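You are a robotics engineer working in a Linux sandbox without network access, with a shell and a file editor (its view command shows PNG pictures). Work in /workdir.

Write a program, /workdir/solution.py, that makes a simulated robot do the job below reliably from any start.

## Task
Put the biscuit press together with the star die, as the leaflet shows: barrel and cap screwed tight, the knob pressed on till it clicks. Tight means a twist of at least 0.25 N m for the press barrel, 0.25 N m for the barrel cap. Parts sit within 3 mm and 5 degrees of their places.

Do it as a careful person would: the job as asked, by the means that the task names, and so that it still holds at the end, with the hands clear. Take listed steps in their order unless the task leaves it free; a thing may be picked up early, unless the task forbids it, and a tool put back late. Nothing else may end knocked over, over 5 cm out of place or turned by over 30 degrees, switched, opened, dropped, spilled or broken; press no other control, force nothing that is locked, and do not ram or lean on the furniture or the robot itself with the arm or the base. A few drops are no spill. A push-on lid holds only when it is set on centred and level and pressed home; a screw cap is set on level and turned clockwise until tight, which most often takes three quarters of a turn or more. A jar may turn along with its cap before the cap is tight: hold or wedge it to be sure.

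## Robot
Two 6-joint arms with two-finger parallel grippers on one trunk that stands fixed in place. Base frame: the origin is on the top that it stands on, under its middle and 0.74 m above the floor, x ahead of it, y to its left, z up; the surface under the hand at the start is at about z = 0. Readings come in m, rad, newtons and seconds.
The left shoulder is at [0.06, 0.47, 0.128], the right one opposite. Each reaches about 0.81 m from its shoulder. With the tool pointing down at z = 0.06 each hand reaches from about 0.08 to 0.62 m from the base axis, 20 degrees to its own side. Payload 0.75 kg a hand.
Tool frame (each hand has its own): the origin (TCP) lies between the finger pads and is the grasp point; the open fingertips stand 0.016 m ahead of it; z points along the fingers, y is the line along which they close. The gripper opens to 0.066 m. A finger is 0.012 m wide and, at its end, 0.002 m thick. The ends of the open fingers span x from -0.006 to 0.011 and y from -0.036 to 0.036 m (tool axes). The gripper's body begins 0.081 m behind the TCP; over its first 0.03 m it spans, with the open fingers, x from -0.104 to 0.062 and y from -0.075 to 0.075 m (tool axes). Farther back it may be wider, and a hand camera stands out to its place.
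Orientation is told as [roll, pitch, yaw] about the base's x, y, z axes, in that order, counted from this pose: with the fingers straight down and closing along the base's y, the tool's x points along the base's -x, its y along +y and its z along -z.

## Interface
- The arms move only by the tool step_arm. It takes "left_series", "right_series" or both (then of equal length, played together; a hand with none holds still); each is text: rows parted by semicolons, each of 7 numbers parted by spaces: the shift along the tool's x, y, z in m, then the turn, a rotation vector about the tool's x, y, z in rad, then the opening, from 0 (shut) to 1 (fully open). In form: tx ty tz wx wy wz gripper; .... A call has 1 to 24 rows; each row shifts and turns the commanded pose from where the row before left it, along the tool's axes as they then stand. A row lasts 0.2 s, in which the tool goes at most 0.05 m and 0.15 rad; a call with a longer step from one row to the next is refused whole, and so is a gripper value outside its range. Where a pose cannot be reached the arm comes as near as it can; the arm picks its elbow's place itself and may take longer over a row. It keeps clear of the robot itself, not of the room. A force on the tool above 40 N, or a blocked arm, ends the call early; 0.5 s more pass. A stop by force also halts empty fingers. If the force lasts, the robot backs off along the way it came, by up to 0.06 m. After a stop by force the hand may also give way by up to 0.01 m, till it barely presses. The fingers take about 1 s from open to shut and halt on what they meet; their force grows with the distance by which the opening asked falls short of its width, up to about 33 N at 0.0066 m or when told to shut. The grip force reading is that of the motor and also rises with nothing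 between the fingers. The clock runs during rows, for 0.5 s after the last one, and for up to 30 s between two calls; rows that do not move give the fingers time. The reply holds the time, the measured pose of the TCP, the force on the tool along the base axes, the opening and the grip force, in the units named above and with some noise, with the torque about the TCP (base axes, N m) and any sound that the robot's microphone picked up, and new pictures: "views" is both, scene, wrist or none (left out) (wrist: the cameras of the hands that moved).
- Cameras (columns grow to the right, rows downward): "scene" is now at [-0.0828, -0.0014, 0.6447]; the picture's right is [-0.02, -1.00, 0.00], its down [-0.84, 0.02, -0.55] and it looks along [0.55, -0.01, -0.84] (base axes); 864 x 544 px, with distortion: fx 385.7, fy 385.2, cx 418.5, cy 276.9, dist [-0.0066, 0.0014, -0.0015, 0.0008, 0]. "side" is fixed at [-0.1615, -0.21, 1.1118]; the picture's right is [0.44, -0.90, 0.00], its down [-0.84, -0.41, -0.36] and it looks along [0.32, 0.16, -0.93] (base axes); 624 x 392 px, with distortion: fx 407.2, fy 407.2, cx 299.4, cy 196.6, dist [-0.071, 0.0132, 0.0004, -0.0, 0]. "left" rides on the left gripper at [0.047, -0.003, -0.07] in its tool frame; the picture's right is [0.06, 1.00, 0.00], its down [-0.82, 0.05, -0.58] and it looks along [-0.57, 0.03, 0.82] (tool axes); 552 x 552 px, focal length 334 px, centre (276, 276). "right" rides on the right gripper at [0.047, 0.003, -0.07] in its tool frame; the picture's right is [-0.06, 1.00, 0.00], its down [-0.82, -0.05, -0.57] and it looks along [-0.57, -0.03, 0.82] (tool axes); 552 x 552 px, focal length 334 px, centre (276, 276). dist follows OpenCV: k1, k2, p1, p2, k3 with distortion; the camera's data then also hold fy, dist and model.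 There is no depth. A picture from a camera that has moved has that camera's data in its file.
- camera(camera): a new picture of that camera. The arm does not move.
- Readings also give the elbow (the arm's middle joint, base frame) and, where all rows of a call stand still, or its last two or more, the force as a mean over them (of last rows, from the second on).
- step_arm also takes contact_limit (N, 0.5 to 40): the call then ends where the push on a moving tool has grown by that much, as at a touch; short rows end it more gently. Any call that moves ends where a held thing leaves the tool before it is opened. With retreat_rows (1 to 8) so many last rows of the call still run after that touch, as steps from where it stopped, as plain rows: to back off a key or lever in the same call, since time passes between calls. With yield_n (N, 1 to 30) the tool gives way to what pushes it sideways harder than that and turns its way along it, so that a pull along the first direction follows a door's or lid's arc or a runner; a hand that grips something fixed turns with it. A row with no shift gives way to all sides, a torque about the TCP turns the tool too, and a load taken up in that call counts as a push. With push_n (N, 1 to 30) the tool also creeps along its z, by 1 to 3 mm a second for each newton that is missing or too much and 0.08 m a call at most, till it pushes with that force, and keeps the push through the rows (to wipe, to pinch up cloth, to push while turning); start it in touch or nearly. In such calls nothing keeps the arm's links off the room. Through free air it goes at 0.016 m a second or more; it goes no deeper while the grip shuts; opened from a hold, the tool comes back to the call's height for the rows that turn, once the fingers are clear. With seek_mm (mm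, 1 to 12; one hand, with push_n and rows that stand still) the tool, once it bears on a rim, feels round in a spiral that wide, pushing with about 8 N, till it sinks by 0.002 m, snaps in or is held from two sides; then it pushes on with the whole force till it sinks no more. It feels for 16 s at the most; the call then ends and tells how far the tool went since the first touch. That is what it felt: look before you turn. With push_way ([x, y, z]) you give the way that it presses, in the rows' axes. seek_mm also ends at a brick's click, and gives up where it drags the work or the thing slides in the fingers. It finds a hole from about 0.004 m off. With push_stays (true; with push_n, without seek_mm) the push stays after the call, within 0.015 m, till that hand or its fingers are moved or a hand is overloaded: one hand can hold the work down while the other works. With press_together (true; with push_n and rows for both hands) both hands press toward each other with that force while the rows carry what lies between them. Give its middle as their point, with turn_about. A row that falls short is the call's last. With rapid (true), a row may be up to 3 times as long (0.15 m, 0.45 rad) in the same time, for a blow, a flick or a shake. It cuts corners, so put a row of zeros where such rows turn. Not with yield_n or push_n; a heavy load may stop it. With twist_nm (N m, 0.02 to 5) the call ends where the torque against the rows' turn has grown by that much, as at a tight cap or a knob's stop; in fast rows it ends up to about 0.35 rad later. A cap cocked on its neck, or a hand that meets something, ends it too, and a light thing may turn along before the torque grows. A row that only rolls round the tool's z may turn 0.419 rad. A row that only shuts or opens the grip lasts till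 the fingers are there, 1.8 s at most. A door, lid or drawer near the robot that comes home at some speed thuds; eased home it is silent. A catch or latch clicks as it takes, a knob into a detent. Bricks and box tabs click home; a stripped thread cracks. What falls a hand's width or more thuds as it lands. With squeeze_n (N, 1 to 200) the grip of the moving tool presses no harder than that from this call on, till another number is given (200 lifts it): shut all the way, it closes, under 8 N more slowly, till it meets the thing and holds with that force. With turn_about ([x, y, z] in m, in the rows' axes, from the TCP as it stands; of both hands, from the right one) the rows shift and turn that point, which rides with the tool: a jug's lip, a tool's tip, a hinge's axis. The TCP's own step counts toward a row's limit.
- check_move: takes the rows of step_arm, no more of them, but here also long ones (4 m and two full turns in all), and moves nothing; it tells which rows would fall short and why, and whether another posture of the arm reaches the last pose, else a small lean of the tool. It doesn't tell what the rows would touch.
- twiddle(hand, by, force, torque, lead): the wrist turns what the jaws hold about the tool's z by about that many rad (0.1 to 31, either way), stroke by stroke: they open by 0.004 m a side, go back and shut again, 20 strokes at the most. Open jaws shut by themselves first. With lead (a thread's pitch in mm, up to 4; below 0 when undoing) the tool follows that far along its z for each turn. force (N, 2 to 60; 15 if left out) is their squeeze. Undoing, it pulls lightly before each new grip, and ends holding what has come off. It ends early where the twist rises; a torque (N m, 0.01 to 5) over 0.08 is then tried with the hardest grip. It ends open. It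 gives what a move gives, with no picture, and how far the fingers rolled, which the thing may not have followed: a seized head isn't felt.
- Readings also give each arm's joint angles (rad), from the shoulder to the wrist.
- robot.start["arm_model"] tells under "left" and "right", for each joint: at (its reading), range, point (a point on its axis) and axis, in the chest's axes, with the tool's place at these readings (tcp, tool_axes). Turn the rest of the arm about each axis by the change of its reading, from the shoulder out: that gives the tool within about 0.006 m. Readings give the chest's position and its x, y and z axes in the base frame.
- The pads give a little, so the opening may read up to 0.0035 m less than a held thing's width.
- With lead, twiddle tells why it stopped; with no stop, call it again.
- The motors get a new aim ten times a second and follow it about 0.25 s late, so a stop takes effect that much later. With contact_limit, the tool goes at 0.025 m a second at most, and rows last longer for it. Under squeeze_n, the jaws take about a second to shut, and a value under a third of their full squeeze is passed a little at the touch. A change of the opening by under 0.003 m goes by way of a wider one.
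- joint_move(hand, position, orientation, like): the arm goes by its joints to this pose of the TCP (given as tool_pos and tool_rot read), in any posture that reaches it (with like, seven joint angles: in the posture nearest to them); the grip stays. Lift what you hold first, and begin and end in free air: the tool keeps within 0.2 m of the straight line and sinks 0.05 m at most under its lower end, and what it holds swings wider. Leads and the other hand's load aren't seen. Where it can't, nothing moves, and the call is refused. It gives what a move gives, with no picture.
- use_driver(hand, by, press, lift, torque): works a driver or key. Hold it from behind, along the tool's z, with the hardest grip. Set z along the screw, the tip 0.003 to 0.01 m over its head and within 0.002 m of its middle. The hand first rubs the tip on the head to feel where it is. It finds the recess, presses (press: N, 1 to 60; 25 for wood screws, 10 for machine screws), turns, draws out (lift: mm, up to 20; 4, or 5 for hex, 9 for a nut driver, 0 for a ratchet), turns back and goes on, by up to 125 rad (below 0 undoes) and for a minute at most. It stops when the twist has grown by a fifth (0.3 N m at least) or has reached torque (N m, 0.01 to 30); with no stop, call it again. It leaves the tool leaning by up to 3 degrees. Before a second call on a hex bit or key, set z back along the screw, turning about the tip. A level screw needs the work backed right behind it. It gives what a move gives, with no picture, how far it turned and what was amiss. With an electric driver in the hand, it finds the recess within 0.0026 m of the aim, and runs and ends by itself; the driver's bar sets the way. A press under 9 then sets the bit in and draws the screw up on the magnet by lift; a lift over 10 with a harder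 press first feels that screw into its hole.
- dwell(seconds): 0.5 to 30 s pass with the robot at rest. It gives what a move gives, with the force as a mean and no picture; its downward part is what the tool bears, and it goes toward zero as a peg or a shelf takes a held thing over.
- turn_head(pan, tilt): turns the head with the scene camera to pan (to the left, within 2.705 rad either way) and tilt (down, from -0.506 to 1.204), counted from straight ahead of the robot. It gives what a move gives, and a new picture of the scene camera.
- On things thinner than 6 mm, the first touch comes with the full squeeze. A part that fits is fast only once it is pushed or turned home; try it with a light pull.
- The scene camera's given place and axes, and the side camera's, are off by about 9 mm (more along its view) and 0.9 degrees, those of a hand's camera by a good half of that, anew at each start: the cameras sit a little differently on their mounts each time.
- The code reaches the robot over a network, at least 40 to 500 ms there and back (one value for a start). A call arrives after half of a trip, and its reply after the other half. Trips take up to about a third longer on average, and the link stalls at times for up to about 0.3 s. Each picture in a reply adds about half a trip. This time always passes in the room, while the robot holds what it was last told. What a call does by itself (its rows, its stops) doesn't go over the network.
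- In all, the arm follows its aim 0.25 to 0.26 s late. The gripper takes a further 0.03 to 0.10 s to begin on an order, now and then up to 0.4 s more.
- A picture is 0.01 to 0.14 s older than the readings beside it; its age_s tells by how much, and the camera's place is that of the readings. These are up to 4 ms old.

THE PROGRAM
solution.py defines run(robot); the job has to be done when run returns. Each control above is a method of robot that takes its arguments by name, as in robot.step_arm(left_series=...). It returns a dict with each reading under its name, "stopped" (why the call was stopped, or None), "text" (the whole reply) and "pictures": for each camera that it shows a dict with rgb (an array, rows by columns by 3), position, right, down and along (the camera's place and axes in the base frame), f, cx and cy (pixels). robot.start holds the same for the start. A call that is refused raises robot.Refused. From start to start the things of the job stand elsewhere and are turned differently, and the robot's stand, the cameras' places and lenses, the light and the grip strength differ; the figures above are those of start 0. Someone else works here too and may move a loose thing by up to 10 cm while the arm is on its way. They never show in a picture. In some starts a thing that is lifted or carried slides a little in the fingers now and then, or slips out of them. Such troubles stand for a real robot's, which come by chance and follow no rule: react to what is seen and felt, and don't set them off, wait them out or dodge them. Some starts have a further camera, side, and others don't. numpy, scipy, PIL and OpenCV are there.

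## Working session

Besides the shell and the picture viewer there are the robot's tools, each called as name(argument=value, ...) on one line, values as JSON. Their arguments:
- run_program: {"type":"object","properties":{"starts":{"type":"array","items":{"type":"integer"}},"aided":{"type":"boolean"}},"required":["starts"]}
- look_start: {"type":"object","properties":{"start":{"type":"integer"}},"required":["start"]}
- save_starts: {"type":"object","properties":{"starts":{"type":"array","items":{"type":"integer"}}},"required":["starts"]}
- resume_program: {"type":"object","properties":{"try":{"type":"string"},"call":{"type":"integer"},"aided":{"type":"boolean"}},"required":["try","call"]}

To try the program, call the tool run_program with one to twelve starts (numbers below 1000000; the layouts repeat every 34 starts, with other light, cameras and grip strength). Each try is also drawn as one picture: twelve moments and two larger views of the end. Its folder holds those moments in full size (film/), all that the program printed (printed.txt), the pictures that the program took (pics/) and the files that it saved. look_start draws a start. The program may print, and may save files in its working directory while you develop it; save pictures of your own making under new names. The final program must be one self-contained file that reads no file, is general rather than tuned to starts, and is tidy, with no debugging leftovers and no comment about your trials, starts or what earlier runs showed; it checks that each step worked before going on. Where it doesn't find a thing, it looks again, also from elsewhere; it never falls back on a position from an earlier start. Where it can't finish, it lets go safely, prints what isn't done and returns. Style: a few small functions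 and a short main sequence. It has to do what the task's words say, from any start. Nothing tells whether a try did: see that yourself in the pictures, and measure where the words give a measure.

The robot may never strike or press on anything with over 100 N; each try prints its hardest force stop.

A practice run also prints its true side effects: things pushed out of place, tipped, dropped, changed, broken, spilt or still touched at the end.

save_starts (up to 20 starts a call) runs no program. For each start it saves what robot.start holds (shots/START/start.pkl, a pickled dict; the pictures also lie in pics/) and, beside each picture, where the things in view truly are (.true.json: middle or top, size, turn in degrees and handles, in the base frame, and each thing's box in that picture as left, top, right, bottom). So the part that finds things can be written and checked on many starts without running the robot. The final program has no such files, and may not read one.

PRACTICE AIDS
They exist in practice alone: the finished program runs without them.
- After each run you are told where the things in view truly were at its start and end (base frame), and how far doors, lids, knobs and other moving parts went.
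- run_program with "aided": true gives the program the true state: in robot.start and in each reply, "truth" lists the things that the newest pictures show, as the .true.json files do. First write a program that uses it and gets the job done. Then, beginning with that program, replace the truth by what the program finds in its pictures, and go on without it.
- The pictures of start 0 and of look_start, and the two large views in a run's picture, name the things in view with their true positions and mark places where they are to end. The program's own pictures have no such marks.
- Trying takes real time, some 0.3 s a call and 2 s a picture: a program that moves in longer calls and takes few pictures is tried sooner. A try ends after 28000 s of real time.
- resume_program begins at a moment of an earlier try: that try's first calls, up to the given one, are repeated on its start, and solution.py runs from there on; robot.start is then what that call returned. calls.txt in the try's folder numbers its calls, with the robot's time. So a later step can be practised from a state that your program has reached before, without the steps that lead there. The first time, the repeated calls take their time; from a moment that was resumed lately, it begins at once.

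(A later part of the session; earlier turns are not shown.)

run_program(starts=[0,18], aided=true)

```text
start 0: the program ran to its end; ended at 449 s after 241 calls; force stops 0; side effects: none; picture: runs/006_start0/film.png
truly, at the start (base frame, m): die ring middle [0.174, -0.003, 0.009], turned 113.0 degrees; star die middle [0.178, -0.185, 0.019], turned 90.0 degrees; plunger middle [0.084, 0.276, 0.078], turned -90.0 degrees; finger grip middle [0.288, -0.16, 0.019], turned -90.0 degrees; stop sleeve middle [0.048, -0.088, 0.012], turned -167.0 degrees; press barrel middle [0.408, 0.281, 0.055], turned 87.0 degrees; barrel cap middle [0.189, 0.296, 0.016], turned -111.0 degrees; plunger knob middle [0.096, 0.035, 0.015], turned 46.0 degrees; ribbon die middle [0.178, -0.26, 0.019], turned 90.0 degrees; yellow t-shirt middle [0.2, -0.693, 0.011]; barrel board middle [0.238, 0.22, 0.004], turned -90.0 degrees; die board middle [0.238, -0.185, 0.008], turned -90.0 degrees
truly, at the end (base frame, m): die ring middle [0.174, -0.003, 0.009], turned 113.0 degrees; star die middle [0.178, -0.185, 0.019], turned 90.0 degrees; plunger middle [0.084, 0.276, 0.078], turned -90.0 degrees; finger grip middle [0.288, -0.16, 0.019], turned -90.0 degrees; stop sleeve middle [0.048, -0.088, 0.012], turned -167.0 degrees; press barrel middle [0.408, 0.281, 0.055], turned 87.0 degrees; barrel cap middle [0.189, 0.296, 0.016], turned -111.0 degrees; plunger knob middle [0.096, 0.035, 0.015], turned 46.0 degrees; flower die middle [0.178, -0.11, 0.019], turned 90.0 degrees; die board middle [0.238, -0.185, 0.008], turned -90.0 degrees; ribbon die middle [0.178, -0.26, 0.019], turned 90.0 degrees; press leaflet middle [0.494, 0.018, 0.133], turned -85.0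 degrees; barrel board middle [0.238, 0.22, 0.004], turned -90.0 degrees
int
  xy [2.3 1.5 0.7 0.8 0.8 1.4 1.5 1.  1.  0.6] z [17.8  6.1  0.8  0.9  0.7  0.3  0.1 -0.3 -0.6 -1.6] ang [2.  2.  3.6]
  xy [0.9 1.1 1.3 0.8 0.7 0.6 0.5 0.8 0.9 1.9] z [0.  2.2 3.4 2.7 1.9 1.7 1.5 0.9 0.7 0.5] ang [3.  2.  3.6]
  xy [1.7 1.2 1.  1.2 0.6 0.7 0.5 0.6 1.9 1.4] z [-1.5  2.2  2.9  1.8  1.8  1.9  2.   2.1  3.1  3.1] ang [5.4 3.  5. ]
  xy [1.3 1.3 0.5 0.5 0.8 0.6 0.7 0.2 0.9 1. ] z [0.1 2.8 3.2 3.3 3.2 3.  2.6 2.1 1.6 1.3] ang [5.8 0.  0. ]
runup
  xy [2.7 1.2 1.5 0.9 0.4 0.6 0.4 1.2 0.7 0.5] z [18.2  0.8 -1.8 -0.1 -3.2 -2.7 -2.8 -1.5 -3.6 -3.5] ang [ 4.5  8.6 12. ]
  xy [1.9 3.5 1.4 1.2 0.8 0.8 1.1 0.1 1.  0.8] z [ 0.   1.   2.9 -0.5 -0.8  0.2  0.9  2.8  2.9  1.8] ang [4.  7.3 7.3]
  xy [1.1 2.2 0.7 0.3 1.  1.3 0.8 0.4 0.4 1.4] z [ 7.6  8.8 -3.5 -1.9 -2.8 -2.  -1.  -2.2 -2.  -3.8] ang [3.6 7.1 6.4]
  xy [0.5 2.7 1.  0.2 0.8 0.6 1.4 0.5 1.1 0.1] z [ 2.5  4.7  4.5  4.6  5.6  1.1 -0.9  3.9  0.9  1. ] ang [3.6 2.8 4.2]
runup_slow
  xy [1.7 1.6 1.3 0.8 1.3 1.3 1.1 0.4 0.4 0.9] z [16.2  4.2  2.7 -1.8 -0.7 -2.3 -2.  -2.9 -2.5 -3.8] ang [ 5.  10.   5.1]
  xy [0.3 1.8 0.4 0.5 1.1 0.8 1.2 0.9 0.4 1.4] z [ 2.5  9.1  5.7  4.2  2.9  0.9  3.8 -1.1 -2.  -0.6] ang [4.2 4.5 5. ]
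  xy [3.1 1.6 1.1 1.3 0.5 0.7 0.3 1.  0.5 0.6] z [ 9.7  5.1  3.1 -1.1  0.   0.3 -0.5 -3.2  0.2 -2.6] ang [3.6 3.  5.1]
  xy [1.7 4.6 0.7 0.5 0.2 0.7 0.6 0.5 0.6 0.9] z [3.8 0.5 1.9 1.4 3.3 0.3 3.2 1.5 0.9 1.7] ang [7.1 4.5 6.1]
dither
  xy [3.5 0.8 0.9 1.3 1.7 0.7 1.  0.6 1.1 0.8] z [11.6  5.9 -3.1 -1.2 -0.3 -0.7 -0.5 -0.2 -0.6 -2.8] ang [2.8 5.  0. ]
  xy [1.9 2.7 0.6 1.1 0.5 1.2 0.5 0.  1.5 0.9] z [12.1  4.4  0.2 -0.4 -1.2 -1.4 -2.1 -1.7 -0.9  0. ] ang [4.5 2.  2. ]
  xy [5.1 1.4 0.5 0.2 1.2 0.8 0.8 1.7 0.9 1.8] z [ 1.7  9.2  6.8  2.4  2.   0.  -0.6 -2.1 -0.4 -1.5] ang [0.  2.8 9.2]
  xy [4.6 2.3 0.3 1.7 0.8 0.5 1.6 2.1 1.5 0.9] z [11.2  6.4 -0.7 -0.4 -2.5 -3.2  0.8  3.9 -0.7 -0.5] ang [9.8 4.5 2. ]
descend
  xy [2.9 2.4 0.8 0.8 0.9 1.5 0.4 0.9 0.8 1. ] z [11.7 13.1  4.7 -0.6 -3.1 -2.1 -2.3 -0.5 -2.4 -4.7] ang [7.1 5.8 5. ]
  xy [4.4 1.  0.9 0.9 0.9 1.7 0.8 0.7 0.6 0.8] z [ 2.9  4.7  4.8  4.7  2.7  0.8  1.6 -0.2 -0.5 -2.1] ang [2.8 2.8 4.5]
  xy [5.3 2.7 2.1 0.9 2.7 2.8 0.7 0.5 0.7 0.4] z [ 8.1  8.9  7.6  0.8 -2.5 -3.4 -2.3 -1.6 -3.7 -5.6] ang [ 9.2  7.3 12.2]
  xy [4.8 1.1 1.2 1.3 0.7 0.7 2.1 1.1 0.6 0.7] z [ 2.5  4.4  4.1  3.9  0.7 -1.3 -3.2 -0.2 -1.1 -1.9] ang [5.8 6.4 5.4]

start 18: the program ran to its end; ended at 413 s after 241 calls; force stops 0; side effects: none; picture: runs/006_start18/film.png
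truly, at the start (base frame, m): die ring middle [0.508, 0.268, 0.009], turned 121.0 degrees; star die middle [0.278, -0.285, 0.019], turned 90.0 degrees; plunger middle [0.143, 0.135, 0.078], turned -9.0 degrees; finger grip middle [0.388, -0.26, 0.019], turned -90.0 degrees; stop sleeve middle [0.165, -0.278, 0.012], turned -82.0 degrees; press barrel middle [0.205, -0.084, 0.055], turned -174.0 degrees; barrel cap middle [0.259, 0.278, 0.008], turned -43.0 degrees; plunger knob middle [0.293, -0.011, 0.015], turned 1.0 degrees; ribbon die middle [0.278, -0.36, 0.019], turned 90.0 degrees; die board middle [0.338, -0.285, 0.008], turned -90.0 degrees; flower die middle [0.278, -0.21, 0.019], turned 90.0 degrees; barrel board middle [0.338, 0.12, 0.004], turned -90.0 degrees; yellow t-shirt middle [0.3, -0.793, 0.011]
truly, at the end (base frame, m): die ring middle [0.508, 0.268, 0.009], turned 121.0 degrees; star die middle [0.278, -0.285, 0.019], turned 90.0 degrees; plunger middle [0.143, 0.135, 0.078], turned -9.0 degrees; finger grip middle [0.388, -0.26, 0.019], turned -90.0 degrees; stop sleeve middle [0.165, -0.278, 0.012], turned -82.0 degrees; press barrel middle [0.182, -0.133, 0.026], turned 155.0 degrees; barrel cap middle [0.259, 0.278, 0.008], turned -43.0 degrees; plunger knob middle [0.293, -0.011, 0.015], turned 1.0 degrees; flower die middle [0.278, -0.21, 0.019], turned 90.0 degrees; barrel board middle [0.338, 0.12, 0.004], turned -90.0 degrees; die board middle [0.338, -0.285, 0.008], turned -90.0 degrees; ribbon die middle [0.278, -0.36, 0.019], turned 90.0 degrees; press leaflet middle [0.581, -0.056, 0.133], turned -89.0 degrees
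int
  xy [2.1 0.1 1.  0.8 0.1 0.9 1.4 1.  0.7 1.1] z [18.8  8.1  0.8 -0.4 -1.7 -2.  -2.  -1.4 -1.4  0.9] ang [8.6 5.8 2.8]
  xy [1.7 1.2 0.5 0.7 1.2 1.  0.9 0.2 1.  1.1] z [ 1.2  4.1  5.4  5.7  5.5  4.3  3.2 -2.  -2.3 -2.5] ang [4.5 9.5 8.6]
  xy [0.3 0.7 0.6 0.4 1.3 1.5 0.9 0.7 0.4 1. ] z [1.4 2.7 2.9 4.1 4.8 3.9 3.1 2.8 2.4 0.9] ang [9.  5.8 2. ]
  xy [0.7 0.9 0.6 0.3 1.2 1.2 1.2 0.6 0.7 0.8] z [ 1.8  3.4  4.6  4.9  4.9  3.9  3.6  2.4  0.8 -0.6] ang [7.1 2.8 4.5]
runup
  xy [1.2 0.8 0.3 0.3 1.  0.5 0.9 0.5 0.5 0.4] z [16.1 -0.5  1.9 -2.5  0.6 -2.8 -2.1 -2.3 -0.1 -3.4] ang [5.4 5.  6.4]
  xy [1.9 2.5 0.4 0.3 0.2 0.2 0.3 0.4 1.4 0.5] z [1.3 1.1 4.4 3.  3.3 3.3 2.2 3.3 1.7 0.9] ang [3.  5.7 1. ]
  xy [1.4 1.5 0.8 0.6 0.8 1.4 0.6 1.2 0.2 0.8] z [ 2.6  5.7  2.3  2.9  0.4  0.4  0.1 -2.4 -0.2 -1.1] ang [4.5 2.8 2.8]
  xy [0.6 2.6 0.3 0.7 0.8 0.6 1.  1.1 1.3 0.9] z [ 1.3  5.4  3.7  2.8  2.9  4.1  0.6 -0.3 -3.6 -0.2] ang [2.2 5.4 2. ]
runup_slow
  xy [2.9 0.6 0.5 0.6 0.8 1.1 0.7 0.7 1.  0.8] z [14.8  5.  -0.3 -0.1 -0.3 -2.6 -1.  -3.3 -3.7 -3.5] ang [7.6 6.3 9.9]
  xy [1.7 0.4 0.4 0.1 0.5 1.  0.8 0.1 0.5 0.4] z [ 2.5  3.8  1.3  2.4  3.9  1.5  1.9  2.2 -0.2  0.8] ang [3.6 3.6 5.4]
  xy [2.1 1.4 1.4 0.5 0.6 1.1 0.7 0.6 0.2 1.3] z [ 5.9  4.1  1.8  1.1 -0.9  0.8 -0.9 -1.6 -0.4 -2.2] ang [3.6 2.8 4.2]
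  xy [0.8 2.8 0.7 0.1 0.3 0.8 0.7 0.7 0.3 0. ] z [ 2.1  4.8  4.1  3.2  2.9  1.3  2.  -1.6 -1.  -0.8] ang [3.  2.8 3.6]
dither
  xy [1.  1.5 1.5 0.7 0.8 0.1 0.8 0.4 0.8 0.7] z [ 9.2  4.5  1.1 -2.5 -2.  -1.7  1.4  2.7 -0.5 -0.8] ang [5.4 6.4 2. ]
  xy [1.1 1.9 0.4 1.1 0.7 1.5 0.8 0.2 1.3 1.1] z [ 9.5  1.7  0.8 -0.9  0.1 -1.1 -0.6 -0.9  0.8  0.1] ang [2.8 4.  2. ]
  xy [3.4 2.2 0.6 0.2 0.4 1.7 0.6 0.2 0.9 0.7] z [ 0.2  8.1  1.8  1.2  0.6  0.9 -0.1  0.   0.4 -0.6] ang [2. 4. 3.]
  xy [2.  0.8 0.7 1.  0.7 0.7 0.4 0.2 1.  0.7] z [10.3  1.8 -1.1  0.8  0.1  0.5  0.   0.  -0.5 -0.6] ang [0. 0. 2.]
descend
  xy [1.3 1.3 1.1 0.4 0.4 1.1 1.4 0.8 0.7 0.3] z [ 5.9  9.3  4.3  3.1  0.7 -3.2 -2.8 -3.5 -4.5 -2.9] ang [8.6 9.5 9.5]
  xy [2.4 0.8 0.8 1.4 0.5 2.  0.8 0.2 0.  0.2] z [ 1.5  3.9  6.8  6.   3.2  1.1  1.4  0.5 -0.4 -2.3] ang [2.  4.5 4. ]
  xy [3.6 0.6 1.  1.4 0.5 0.6 0.9 0.4 0.5 0.3] z [ 2.8  4.7  5.1  5.2  2.7  0.6 -1.  -1.6 -1.9 -3.3] ang [3.6 5.4 7.3]
  xy [2.5 1.4 0.4 1.6 0.8 0.7 0.8 0.4 0.6 0.6] z [ 0.4  2.5  4.6  5.1  3.4  2.5  0.6  0.6 -1.3  0.1] ang [2.8 3.  3. ]
```

```bash
cd /workdir; ls; cat build.sh; wc -l src/*.py dev/*.py; cat src/a_geometry.py
```

```text
build.sh
dev
lay.py
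mont.py
pics
runs
shots
solution.py
src
start0
v
#!/bin/bash
# build.sh [devtail]  -> solution.py ; dev/sol.py is the importable copy
cd /workdir; cat src/*.py > dev/sol.py; cp dev/sol.py solution.py
if [ -n "$1" ]; then cat dev/hooks.py "$1" >> solution.py; fi
python3 -m pyflakes dev/sol.py 2>/dev/null; python3 -c "import ast;ast.parse(open('/workdir/solution.py').read())"
  123 src/a_geometry.py
   98 src/b_shapes.py
  102 src/c_vision.py
   46 dev/ba.py
   64 dev/boardfit.py
   12 dev/cal0.py
   21 dev/geo.py
   21 dev/grip.py
   50 dev/kin.py
   24 dev/prof.py
  323 dev/sol.py
    7 dev/t1.py
   12 dev/t2.py
  903 total
"""Puts the biscuit press together with the star die, in the leaflet's order.

The arms first calibrate themselves on the two boards. Every part is then found by matching its
outline in the pictures, and all moves are checked against a model of what stands on the table.
Lengths are in metres, except in the tables of shapes; poses are 4 x 4 matrices in the base frame.
"""
import itertools

import cv2
import numpy as np
from scipy.spatial.transform import Rotation

MM = 0.001
DEG = np.pi / 180
X, Y, Z = np.eye(3)


class Trouble(Exception):
    """A step did not work; the text says what was seen or felt."""


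# ---------------------------------------------------------------- poses and kinematics

def turn(vector):
    return cv2.Rodrigues(np.asarray(vector, float))[0]


def turn_vector(rotation):
    return Rotation.from_matrix(rotation).as_rotvec()


def pose(rotation=np.eye(3), position=(0, 0, 0)):
    result = np.eye(4)
    result[:3, :3], result[:3, 3] = rotation, position
    return result


def shift(vector):
    return pose(position=vector)


def nudge(six):
    """The pose given by a shift and a rotation vector."""
    return pose(turn(six[3:]), six[:3])


def inverse(frame):
    return pose(frame[:3, :3].T, -frame[:3, :3].T @ frame[:3, 3])


def apply(frame, points):
    return np.asarray(points) @ frame[:3, :3].T + frame[:3, 3]


def norm(vectors):
    return np.linalg.norm(vectors, axis=-1)


def unit(vectors):
    return vectors / (norm(vectors)[..., None] + 1e-12)


def heading(angle):
    return np.stack([np.cos(angle), np.sin(angle), 0 * angle], -1)


def lean(frame):
    """The angle between a part's axis and the vertical."""
    return np.arccos(np.clip(frame[2, 2], -1, 1))


DOWN = np.diag([-1.0, 1.0, -1.0])
SHOULDER = {"left": np.array([0.06, 0.47, 0.128]), "right": np.array([0.06, -0.47, 0.128])}
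JOINT_SIGNS = {"left": np.array([-1, 1, 1, -1, 1, -1]), "right": np.ones(6)}
JOINT_AXES = np.array([Z, Y, Y, Z, Y, Z])
JOINT_STEPS = np.array([[0, 0, 0], [0, 0, 0], [0.05955, 0, 0.3], [0, 0, 0.2], [0, 0, 0.1], [0, 0, 0.2]])
JOINT_LOW = np.array([-2.0, -1.5, 0.45, -2.9, -1.7, -2.93])
JOINT_HIGH = np.array([2.0, 1.17, 2.95, 2.9, 2.12, 2.93])


def tool_rotation(azimuth, tilt=0.0):
    """Fingers down, closing across the azimuth, and tilted to point toward it."""
    return turn(Z * azimuth) @ turn(-Y * tilt) @ DOWN


def link_frames(hand, joints):
    """The frames after each joint; the last one is the tool's."""
    frames = [shift(SHOULDER[hand])]
    for axis, step, angle in zip(JOINT_AXES, JOINT_STEPS, joints):
        frames.append(frames[-1] @ pose(turn(axis * angle), step))
    return frames[1:]


def tool_pose(hand, joints):
    return link_frames(hand, joints)[-1]


def joints_for(hand, tool, near=np.zeros(6)):
    """The elbow-up joint angles for a tool pose, with the wrist's rolls nearest to given ones."""
    wrist = tool[:3, 3] - tool[:3, 2] * JOINT_STEPS[5, 2] - SHOULDER[hand]
    upper, fore = norm(JOINT_STEPS[2]), JOINT_STEPS[3:5, 2].sum()
    crank = np.arctan2(*JOINT_STEPS[2, ::2])
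    bend = np.arccos(np.clip((wrist @ wrist - upper ** 2 - fore ** 2) / (2 * upper * fore), -1, 1))
    waist = np.arctan2(wrist[1], wrist[0])
    pitch = np.arctan2(norm(wrist[:2]), wrist[2]) - np.arctan2(fore * np.sin(bend), upper + fore * np.cos(bend))
    rest = (turn(Z * waist) @ turn(Y * (pitch + bend))).T @ tool[:3, :3]
    roll = np.arctan2(rest[1, 2], rest[0, 2])
    roll -= np.pi * np.round((roll - near[3]) / np.pi)
    rest = turn(-Z * roll) @ rest
    spin = np.arctan2(rest[1, 0], rest[1, 1])
    spin -= 2 * np.pi * np.round((spin - near[5]) / (2 * np.pi))
    return np.array([waist, pitch - crank, bend + crank, roll, np.arctan2(rest[0, 2], rest[2, 2]), spin])


def in_range(joints):
    return bool(np.all(joints > JOINT_LOW) and np.all(joints < JOINT_HIGH))


def slopes(function, x, step=1e-5):
    """A function's value at x and its derivatives there."""
    value = function(x)
    return value, np.stack([(function(x + step * way) - value) / step for way in np.eye(len(x))], -1)
```

```bash
cd /workdir; cat src/b_shapes.py src/c_vision.py; cat solution.py
```

```text
# ---------------------------------------------------------------- shapes

class Shape:
    """A turned part, given by closed (radius, height) profiles in mm, and any further straight edges."""

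    def __init__(self, colour, *profiles, lines=()):
        self.colour, self.profiles = colour, profiles
        loops = [np.array(profile, float) * MM for profile in profiles]
        self.corners = np.vstack(loops)
        self.sides = np.vstack([np.roll(loop, -1, 0) - loop for loop in loops])
        self.before = np.vstack([loop - np.roll(loop, 1, 0) for loop in loops])
        self.lines = np.array(lines, float).reshape(-1, 2, 3) * MM
        self.radius, self.height = self.corners.max(0)

    def hides(self, points, eye):
        """Which points (in the part's frame) the part itself hides from the eye."""
        ray = unit(eye - points)[:, None]
        start = points[:, None] + ray * 0.3 * MM
        (r, z), (dr, dz) = self.corners.T, self.sides.T
        a = dz * r + dr * (start[..., 2] - z)
        b = dr * ray[..., 2]
        qa = dz ** 2 * (ray[..., :2] ** 2).sum(-1) - b ** 2 + 1e-18
        qb = dz ** 2 * (ray * start)[..., :2].sum(-1) - a * b
        qc = dz ** 2 * (start[..., :2] ** 2).sum(-1) - a ** 2
        gap = qb ** 2 - qa * qc + np.where(dz == 0, 1e-9 * qb ** 2, -(qa * 0.4 * MM) ** 2)
        hidden = np.zeros(len(points), bool)
        for sign in (1, -1):
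            reach = (-qb + sign * np.sqrt(np.maximum(gap, 0))) / qa
            hit = start + ray * reach[..., None]
            along = ((norm(hit[..., :2]) - r) * dr + (hit[..., 2] - z) * dz) / (dr ** 2 + dz ** 2)
            hidden |= ((gap >= 0) & (reach > 0) & (along > 0) & (along < 1)).any(1)
        return hidden

    def edges(self, eye, spacing):
        """Points on the edges that show from the eye, and the edges' directions, in the part's frame."""
        points, ways = [], []
        away, azimuth = norm(eye[:2]), np.arctan2(eye[1], eye[0])

        def straight(a, b):
            count = int(norm(b - a) / spacing + 0.5)
            points.append(a + np.outer((np.arange(count) + 0.5) / max(count, 1), b - a))
            ways.append(np.tile(unit(b - a), (count, 1)))

        for (r, z), side, before in zip(self.corners, self.sides, self.before):
            if r > 0:
                angle = np.linspace(0, 2 * np.pi, max(10, int(2 * np.pi * r / spacing)), endpoint=False)
                facing = [s[1] * (away * np.cos(angle) - r) - s[0] * (eye[2] - z) > 0 for s in (side, before)]
                sharp = unit(side) @ unit(before) < 0.65
                angle = azimuth + angle[(facing[0] != facing[1]) | (sharp & facing[0])]
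                points.append(r * heading(angle) + z * Z)
                ways.append(heading(angle + np.pi / 2))
            touch = r + side[0] * (eye[2] - z) / side[1] if side[1] > 0 else np.inf
            for sign in (1, -1) if abs(touch) < away else ():
                out = heading(azimuth + sign * np.arccos(touch / away))
                straight(r * out + z * Z, (r + side[0]) * out + (z + side[1]) * Z)
        for a, b in self.lines:
            straight(a, b)
        points, ways = np.vstack(points), np.vstack(ways)
        seen = ~self.hides(points, eye)
        return points[seen], ways[seen]

    def skin(self, spacing):
        """Points spread over the part's surface."""
        rings = []
        for corner, side in zip(self.corners, self.sides):
            count = int(norm(side) / spacing) + 1
            for r, z in corner + np.outer((np.arange(count) + 0.5) / count, side):
                rings.append(r * heading(np.arange(0, 2 * np.pi - 1e-6, spacing / (r + 1e-6))) + z * Z)
        return np.vstack(rings)

    def hull(self):
        circle = heading(np.arange(16) * np.pi / 8)
        return np.vstack([r * circle + z * Z for r, z in self.corners] + list(self.lines))


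def tube(inner, outer, height):
    return [(inner, 0), (outer, 0), (outer, height), (inner, height)]


def wing_edges(sign):
    corners = [(sign * x, y, 6) for x, y in [(29, 10), (54, 10), (54, -10), (29, -10)]]
    return list(zip(corners, corners[1:]))


SHAPES = {
    "ring": Shape("red", [(18.75, 0), (28.1, 0), (28.1, 18), (24.5, 18), (24.5, 4), (18.75, 4)]),
    "die": Shape("yellow", tube(0, 23.7, 4.5)),
    "barrel": Shape("steel", [(21.9, 0), (23.3, 0), (23.9, 0.8), (23.9, 92), (27.4, 92), (27.4, 95), (23.9, 95),
                              (23.9, 109.2), (23.2, 110), (21.9, 110)]),
    "plunger": Shape("white", [(0, 0), (20.4, 0), (20.4, 12.5), (4.45, 12.5), (4.45, 153), (2.9, 155), (0, 155)]),
    "grip": Shape("red", tube(24.5, 30, 6), lines=wing_edges(1) + wing_edges(-1)),
    "cap": Shape("black", [(24.5, 0), (27.7, 0), (27.7, 16), (5.1, 16), (5.1, 12), (24.5, 12)]),
    "sleeve": Shape("white", tube(4.9, 10.1, 24)),
    "knob": Shape("red", [(4.5, 0), (11, 0), (11, 14), (15, 15.5), (16.7, 18.3), (16.7, 25), (15.4, 27.8), (13, 29),
                          (0, 29), (0, 12), (4.5, 12)]),
}


# ---------------------------------------------------------------- pictures

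class View:
    """An undistorted picture, the pose of its camera and the pixels that something else covers."""

    def __init__(self, picture):
        rgb = np.ascontiguousarray(picture["rgb"])
        self.focal = np.array([picture["f"], picture.get("fy", picture["f"])])
        self.centre = np.array([picture["cx"], picture["cy"]]) - 0.5
        if "dist" in picture:
            matrix = np.diag([*self.focal, 1.0])
            matrix[:2, 2] = self.centre
            rgb = cv2.undistort(rgb, matrix, np.array(picture["dist"], float))
        self.rgb = cv2.GaussianBlur(rgb.astype(np.float32), (0, 0), 0.7)
        axes = np.stack([picture["right"], picture["down"], picture["along"]], 1)
        self.camera = pose(Rotation.from_matrix(axes).as_matrix(), picture["position"])
        self.covered = np.ones(rgb.shape[:2], np.float32)
        self.covered[3:-3, 3:-3] = 0

    def project(self, points, camera=None):
        local = apply(inverse(self.camera if camera is None else camera), points)
        return local[..., :2] / np.maximum(local[..., 2:], 0.005) * self.focal + self.centre

    def at_height(self, pixels, height):
        """The points of a level plane that these pixels show."""
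        rays = np.insert((pixels - self.centre) / self.focal, 2, 1, axis=-1) @ self.camera[:3, :3].T
        eye = self.camera[:3, 3]
        return eye + rays * (height - eye[2]) / np.minimum(rays[..., 2:], -1e-3)

    def cover(self, points, margin=3):
        outline = cv2.convexHull(np.clip(self.project(points), -5000, 5000).astype(np.int32))
        cv2.fillConvexPoly(self.covered, outline, 1)
        cv2.polylines(self.covered, [outline], True, 1, 2 * margin)

    def shows(self, pixels):
        return sample(self.covered, pixels, 1) == 0

    def across(self, points, ways):
        """The pixels of points on edges, and the edges' normals in the picture."""
        pixels = self.project(points)
        along = unit(self.project(points + ways * 1e-4) - pixels)
        return pixels, along[:, ::-1] * [1, -1]

    def outline(self, shape, place, step):
        """A part's edge points, about step pixels apart: in its own frame, as pixels, and their normals."""
        eye = apply(inverse(place), self.camera[:3, 3])
        points, ways = shape.edges(eye, step * norm(eye - Z * shape.height / 2) / self.focal[0])
        return (points, *self.across(apply(place, points), ways @ place[:3, :3].T))

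    def nearest_edges(self, pixels, normals, spread):
        """For each pixel, the distance along its normal to the likeliest edge, and that edge's strength."""
        reach = int(3 * spread) + 2
        offsets = np.arange(-reach - 1, reach + 1.1, 0.5)
        profile = sample(self.rgb, pixels[:, None] + normals[:, None] * offsets[:, None], 0)
        slope = norm(profile[:, 2:] - profile[:, :-2])
        before, middle, after = slope[:, :-2], slope[:, 1:-1], slope[:, 2:]
        offsets = offsets[2:-2] + 0.25 * (before - after) / np.minimum(before - 2 * middle + after, -1e-6)
        merit = np.log(np.minimum(middle, 60) + 1e-3) - (offsets / spread) ** 2 / 2
        merit[(middle < before) | (middle < after)] = -np.inf
        best = np.arange(len(pixels)), merit.argmax(1)
        found = np.isfinite(merit[best])
        return np.where(found, offsets[best], 0), middle[best] * found


def sample(image, pixels, outside):
    if not pixels.size:
        return np.zeros(pixels.shape[:-1] + image.shape[2:])
    grid = pixels.reshape(len(pixels), -1, 2).astype(np.float32)
    values = cv2.remap(image, grid, None, cv2.INTER_LINEAR, borderValue=[outside] * 3)
    return values.reshape(pixels.shape[:-1] + image.shape[2:])


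def fit(shape, views, guess, doubt, axes=np.eye(3), spreads=(3, 2, 1.5, 1, 1, 0.7, 0.7)):
    """Moves a part onto the edges in the views; doubt tells how far it may shift and turn along the axes.

    Returns its pose and the share of its outline that lies on edges.
    """
    pivot = pose(axes, apply(guess, Z * shape.height / 2))
    x, doubt, share = np.zeros(6), np.asarray(doubt) + 1e-9, 0.0

    def moved(x):
        return pivot @ nudge(x) @ inverse(pivot) @ guess

    for spread in spreads:
        matrix, pull, hits = np.diag(doubt ** -2), -x / doubt ** 2, []
        for view in views:
            points, pixels, normals = view.outline(shape, moved(x), 4)
            seen = view.shows(pixels)
            points, pixels, normals = points[seen], pixels[seen], normals[seen]
            if len(points) < 8:
                continue
            miss, strength = view.nearest_edges(pixels, normals, spread)
            slope = slopes(lambda x: (view.project(apply(moved(x), points)) * normals).sum(1), x)[1]
            weight = strength / (strength + 8) / (1 + (miss / spread) ** 2) ** 2 / spread ** 2 / 4
            matrix += slope.T @ (slope * weight[:, None])
            pull += slope.T @ (miss * weight)
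            hits.append((abs(miss) < 1.2) * np.clip(strength / 8, 0, 1))
        x = x + np.linalg.solve(matrix, pull)
        share = np.concatenate(hits).mean() if hits else 0.0
    return moved(x), share

import sys,pickle;sys.path.insert(0,'/workdir/dev')
from kin import *
np.set_printoptions(precision=1,suppress=True,linewidth=200)
def run(robot):
    h='right';rng=np.random.default_rng(0)
    T=aim(h,[0.22,0,0.19]);r=robot.joint_move(hand=h,position=list(T[:3,3]),orientation=list(rpy(T[:3,:3])))
    cmd=T
    def send(path):
        nonlocal cmd,r
        rs=[]
        for B in path: rs+=rows(cmd,B,1);cmd=B
        r=robot.step_arm(right_series=text(rs));return tool(r,h)
    def err(T,M): return np.r_[T[:3,3]-M[:3,3],rvec(T[:3,:3]@M[:3,:3].T)]
    def add(T,e): return pose(rv(e[3:])@T[:3,:3],T[:3,3]+e[:3])
    for mode in ('int','runup','runup_slow','dither','descend'):
      print(mode)
      for trial in range(4):
        T=aim(h,[0.22+rng.uniform(-.03,.03),rng.uniform(-.05,0),[0.19,0.12,0.08,0.12][trial]],rng.uniform(-1,1))
        send([add(T,np.r_[0,0,.03,0,0,0])]);aimT=T.copy();M=send([aimT]);out=[]
        for k in range(10):
            e=err(T,M);out.append(e)
            if mode=='int':
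                aimT=add(aimT,e*0.8);M=send([aimT])
            elif mode.startswith('runup'):
                aimT=add(aimT,e*(1 if k<2 else .6));q=ik(aimT,h,joints(r,h))
                dq=ik(add(aimT,np.r_[0,0,.015,0,0,0]),h,q)-q;dq[0]+=0.008;dq[3]+=.02
                fr=[.5,1,1,.5,0] if mode=='runup' else [.5,1,1,.7,.45,.3,.2,.1,0]
                M=send([fk(q+dq*f,h) for f in fr])
            elif mode=='dither':
                aimT=add(aimT,e*(1 if k<2 else .6));q=ik(aimT,h,joints(r,h))
                dq=np.array([.006,-.02,.016,.016,-.016,0])
                M=send([fk(q+dq*f,h) for f in (1,1,-.8,-.8,.6,.6,-.45,-.45,.3,.3,-.15,-.15,0)])
            else:
                if k<3: aimT=add(aimT,e);M=send([aimT])
                else:
                    d=np.r_[0,0,-.002,0,0,0];T=add(T,d);aimT=add(aimT,d+e*.6);M=send([aimT])
        out=np.array(out)*1e3;print('  xy',np.hypot(out[:,0],out[:,1]),'z',out[:,2],'ang',np.linalg.norm(out[-3:,3:5],axis=1))
```

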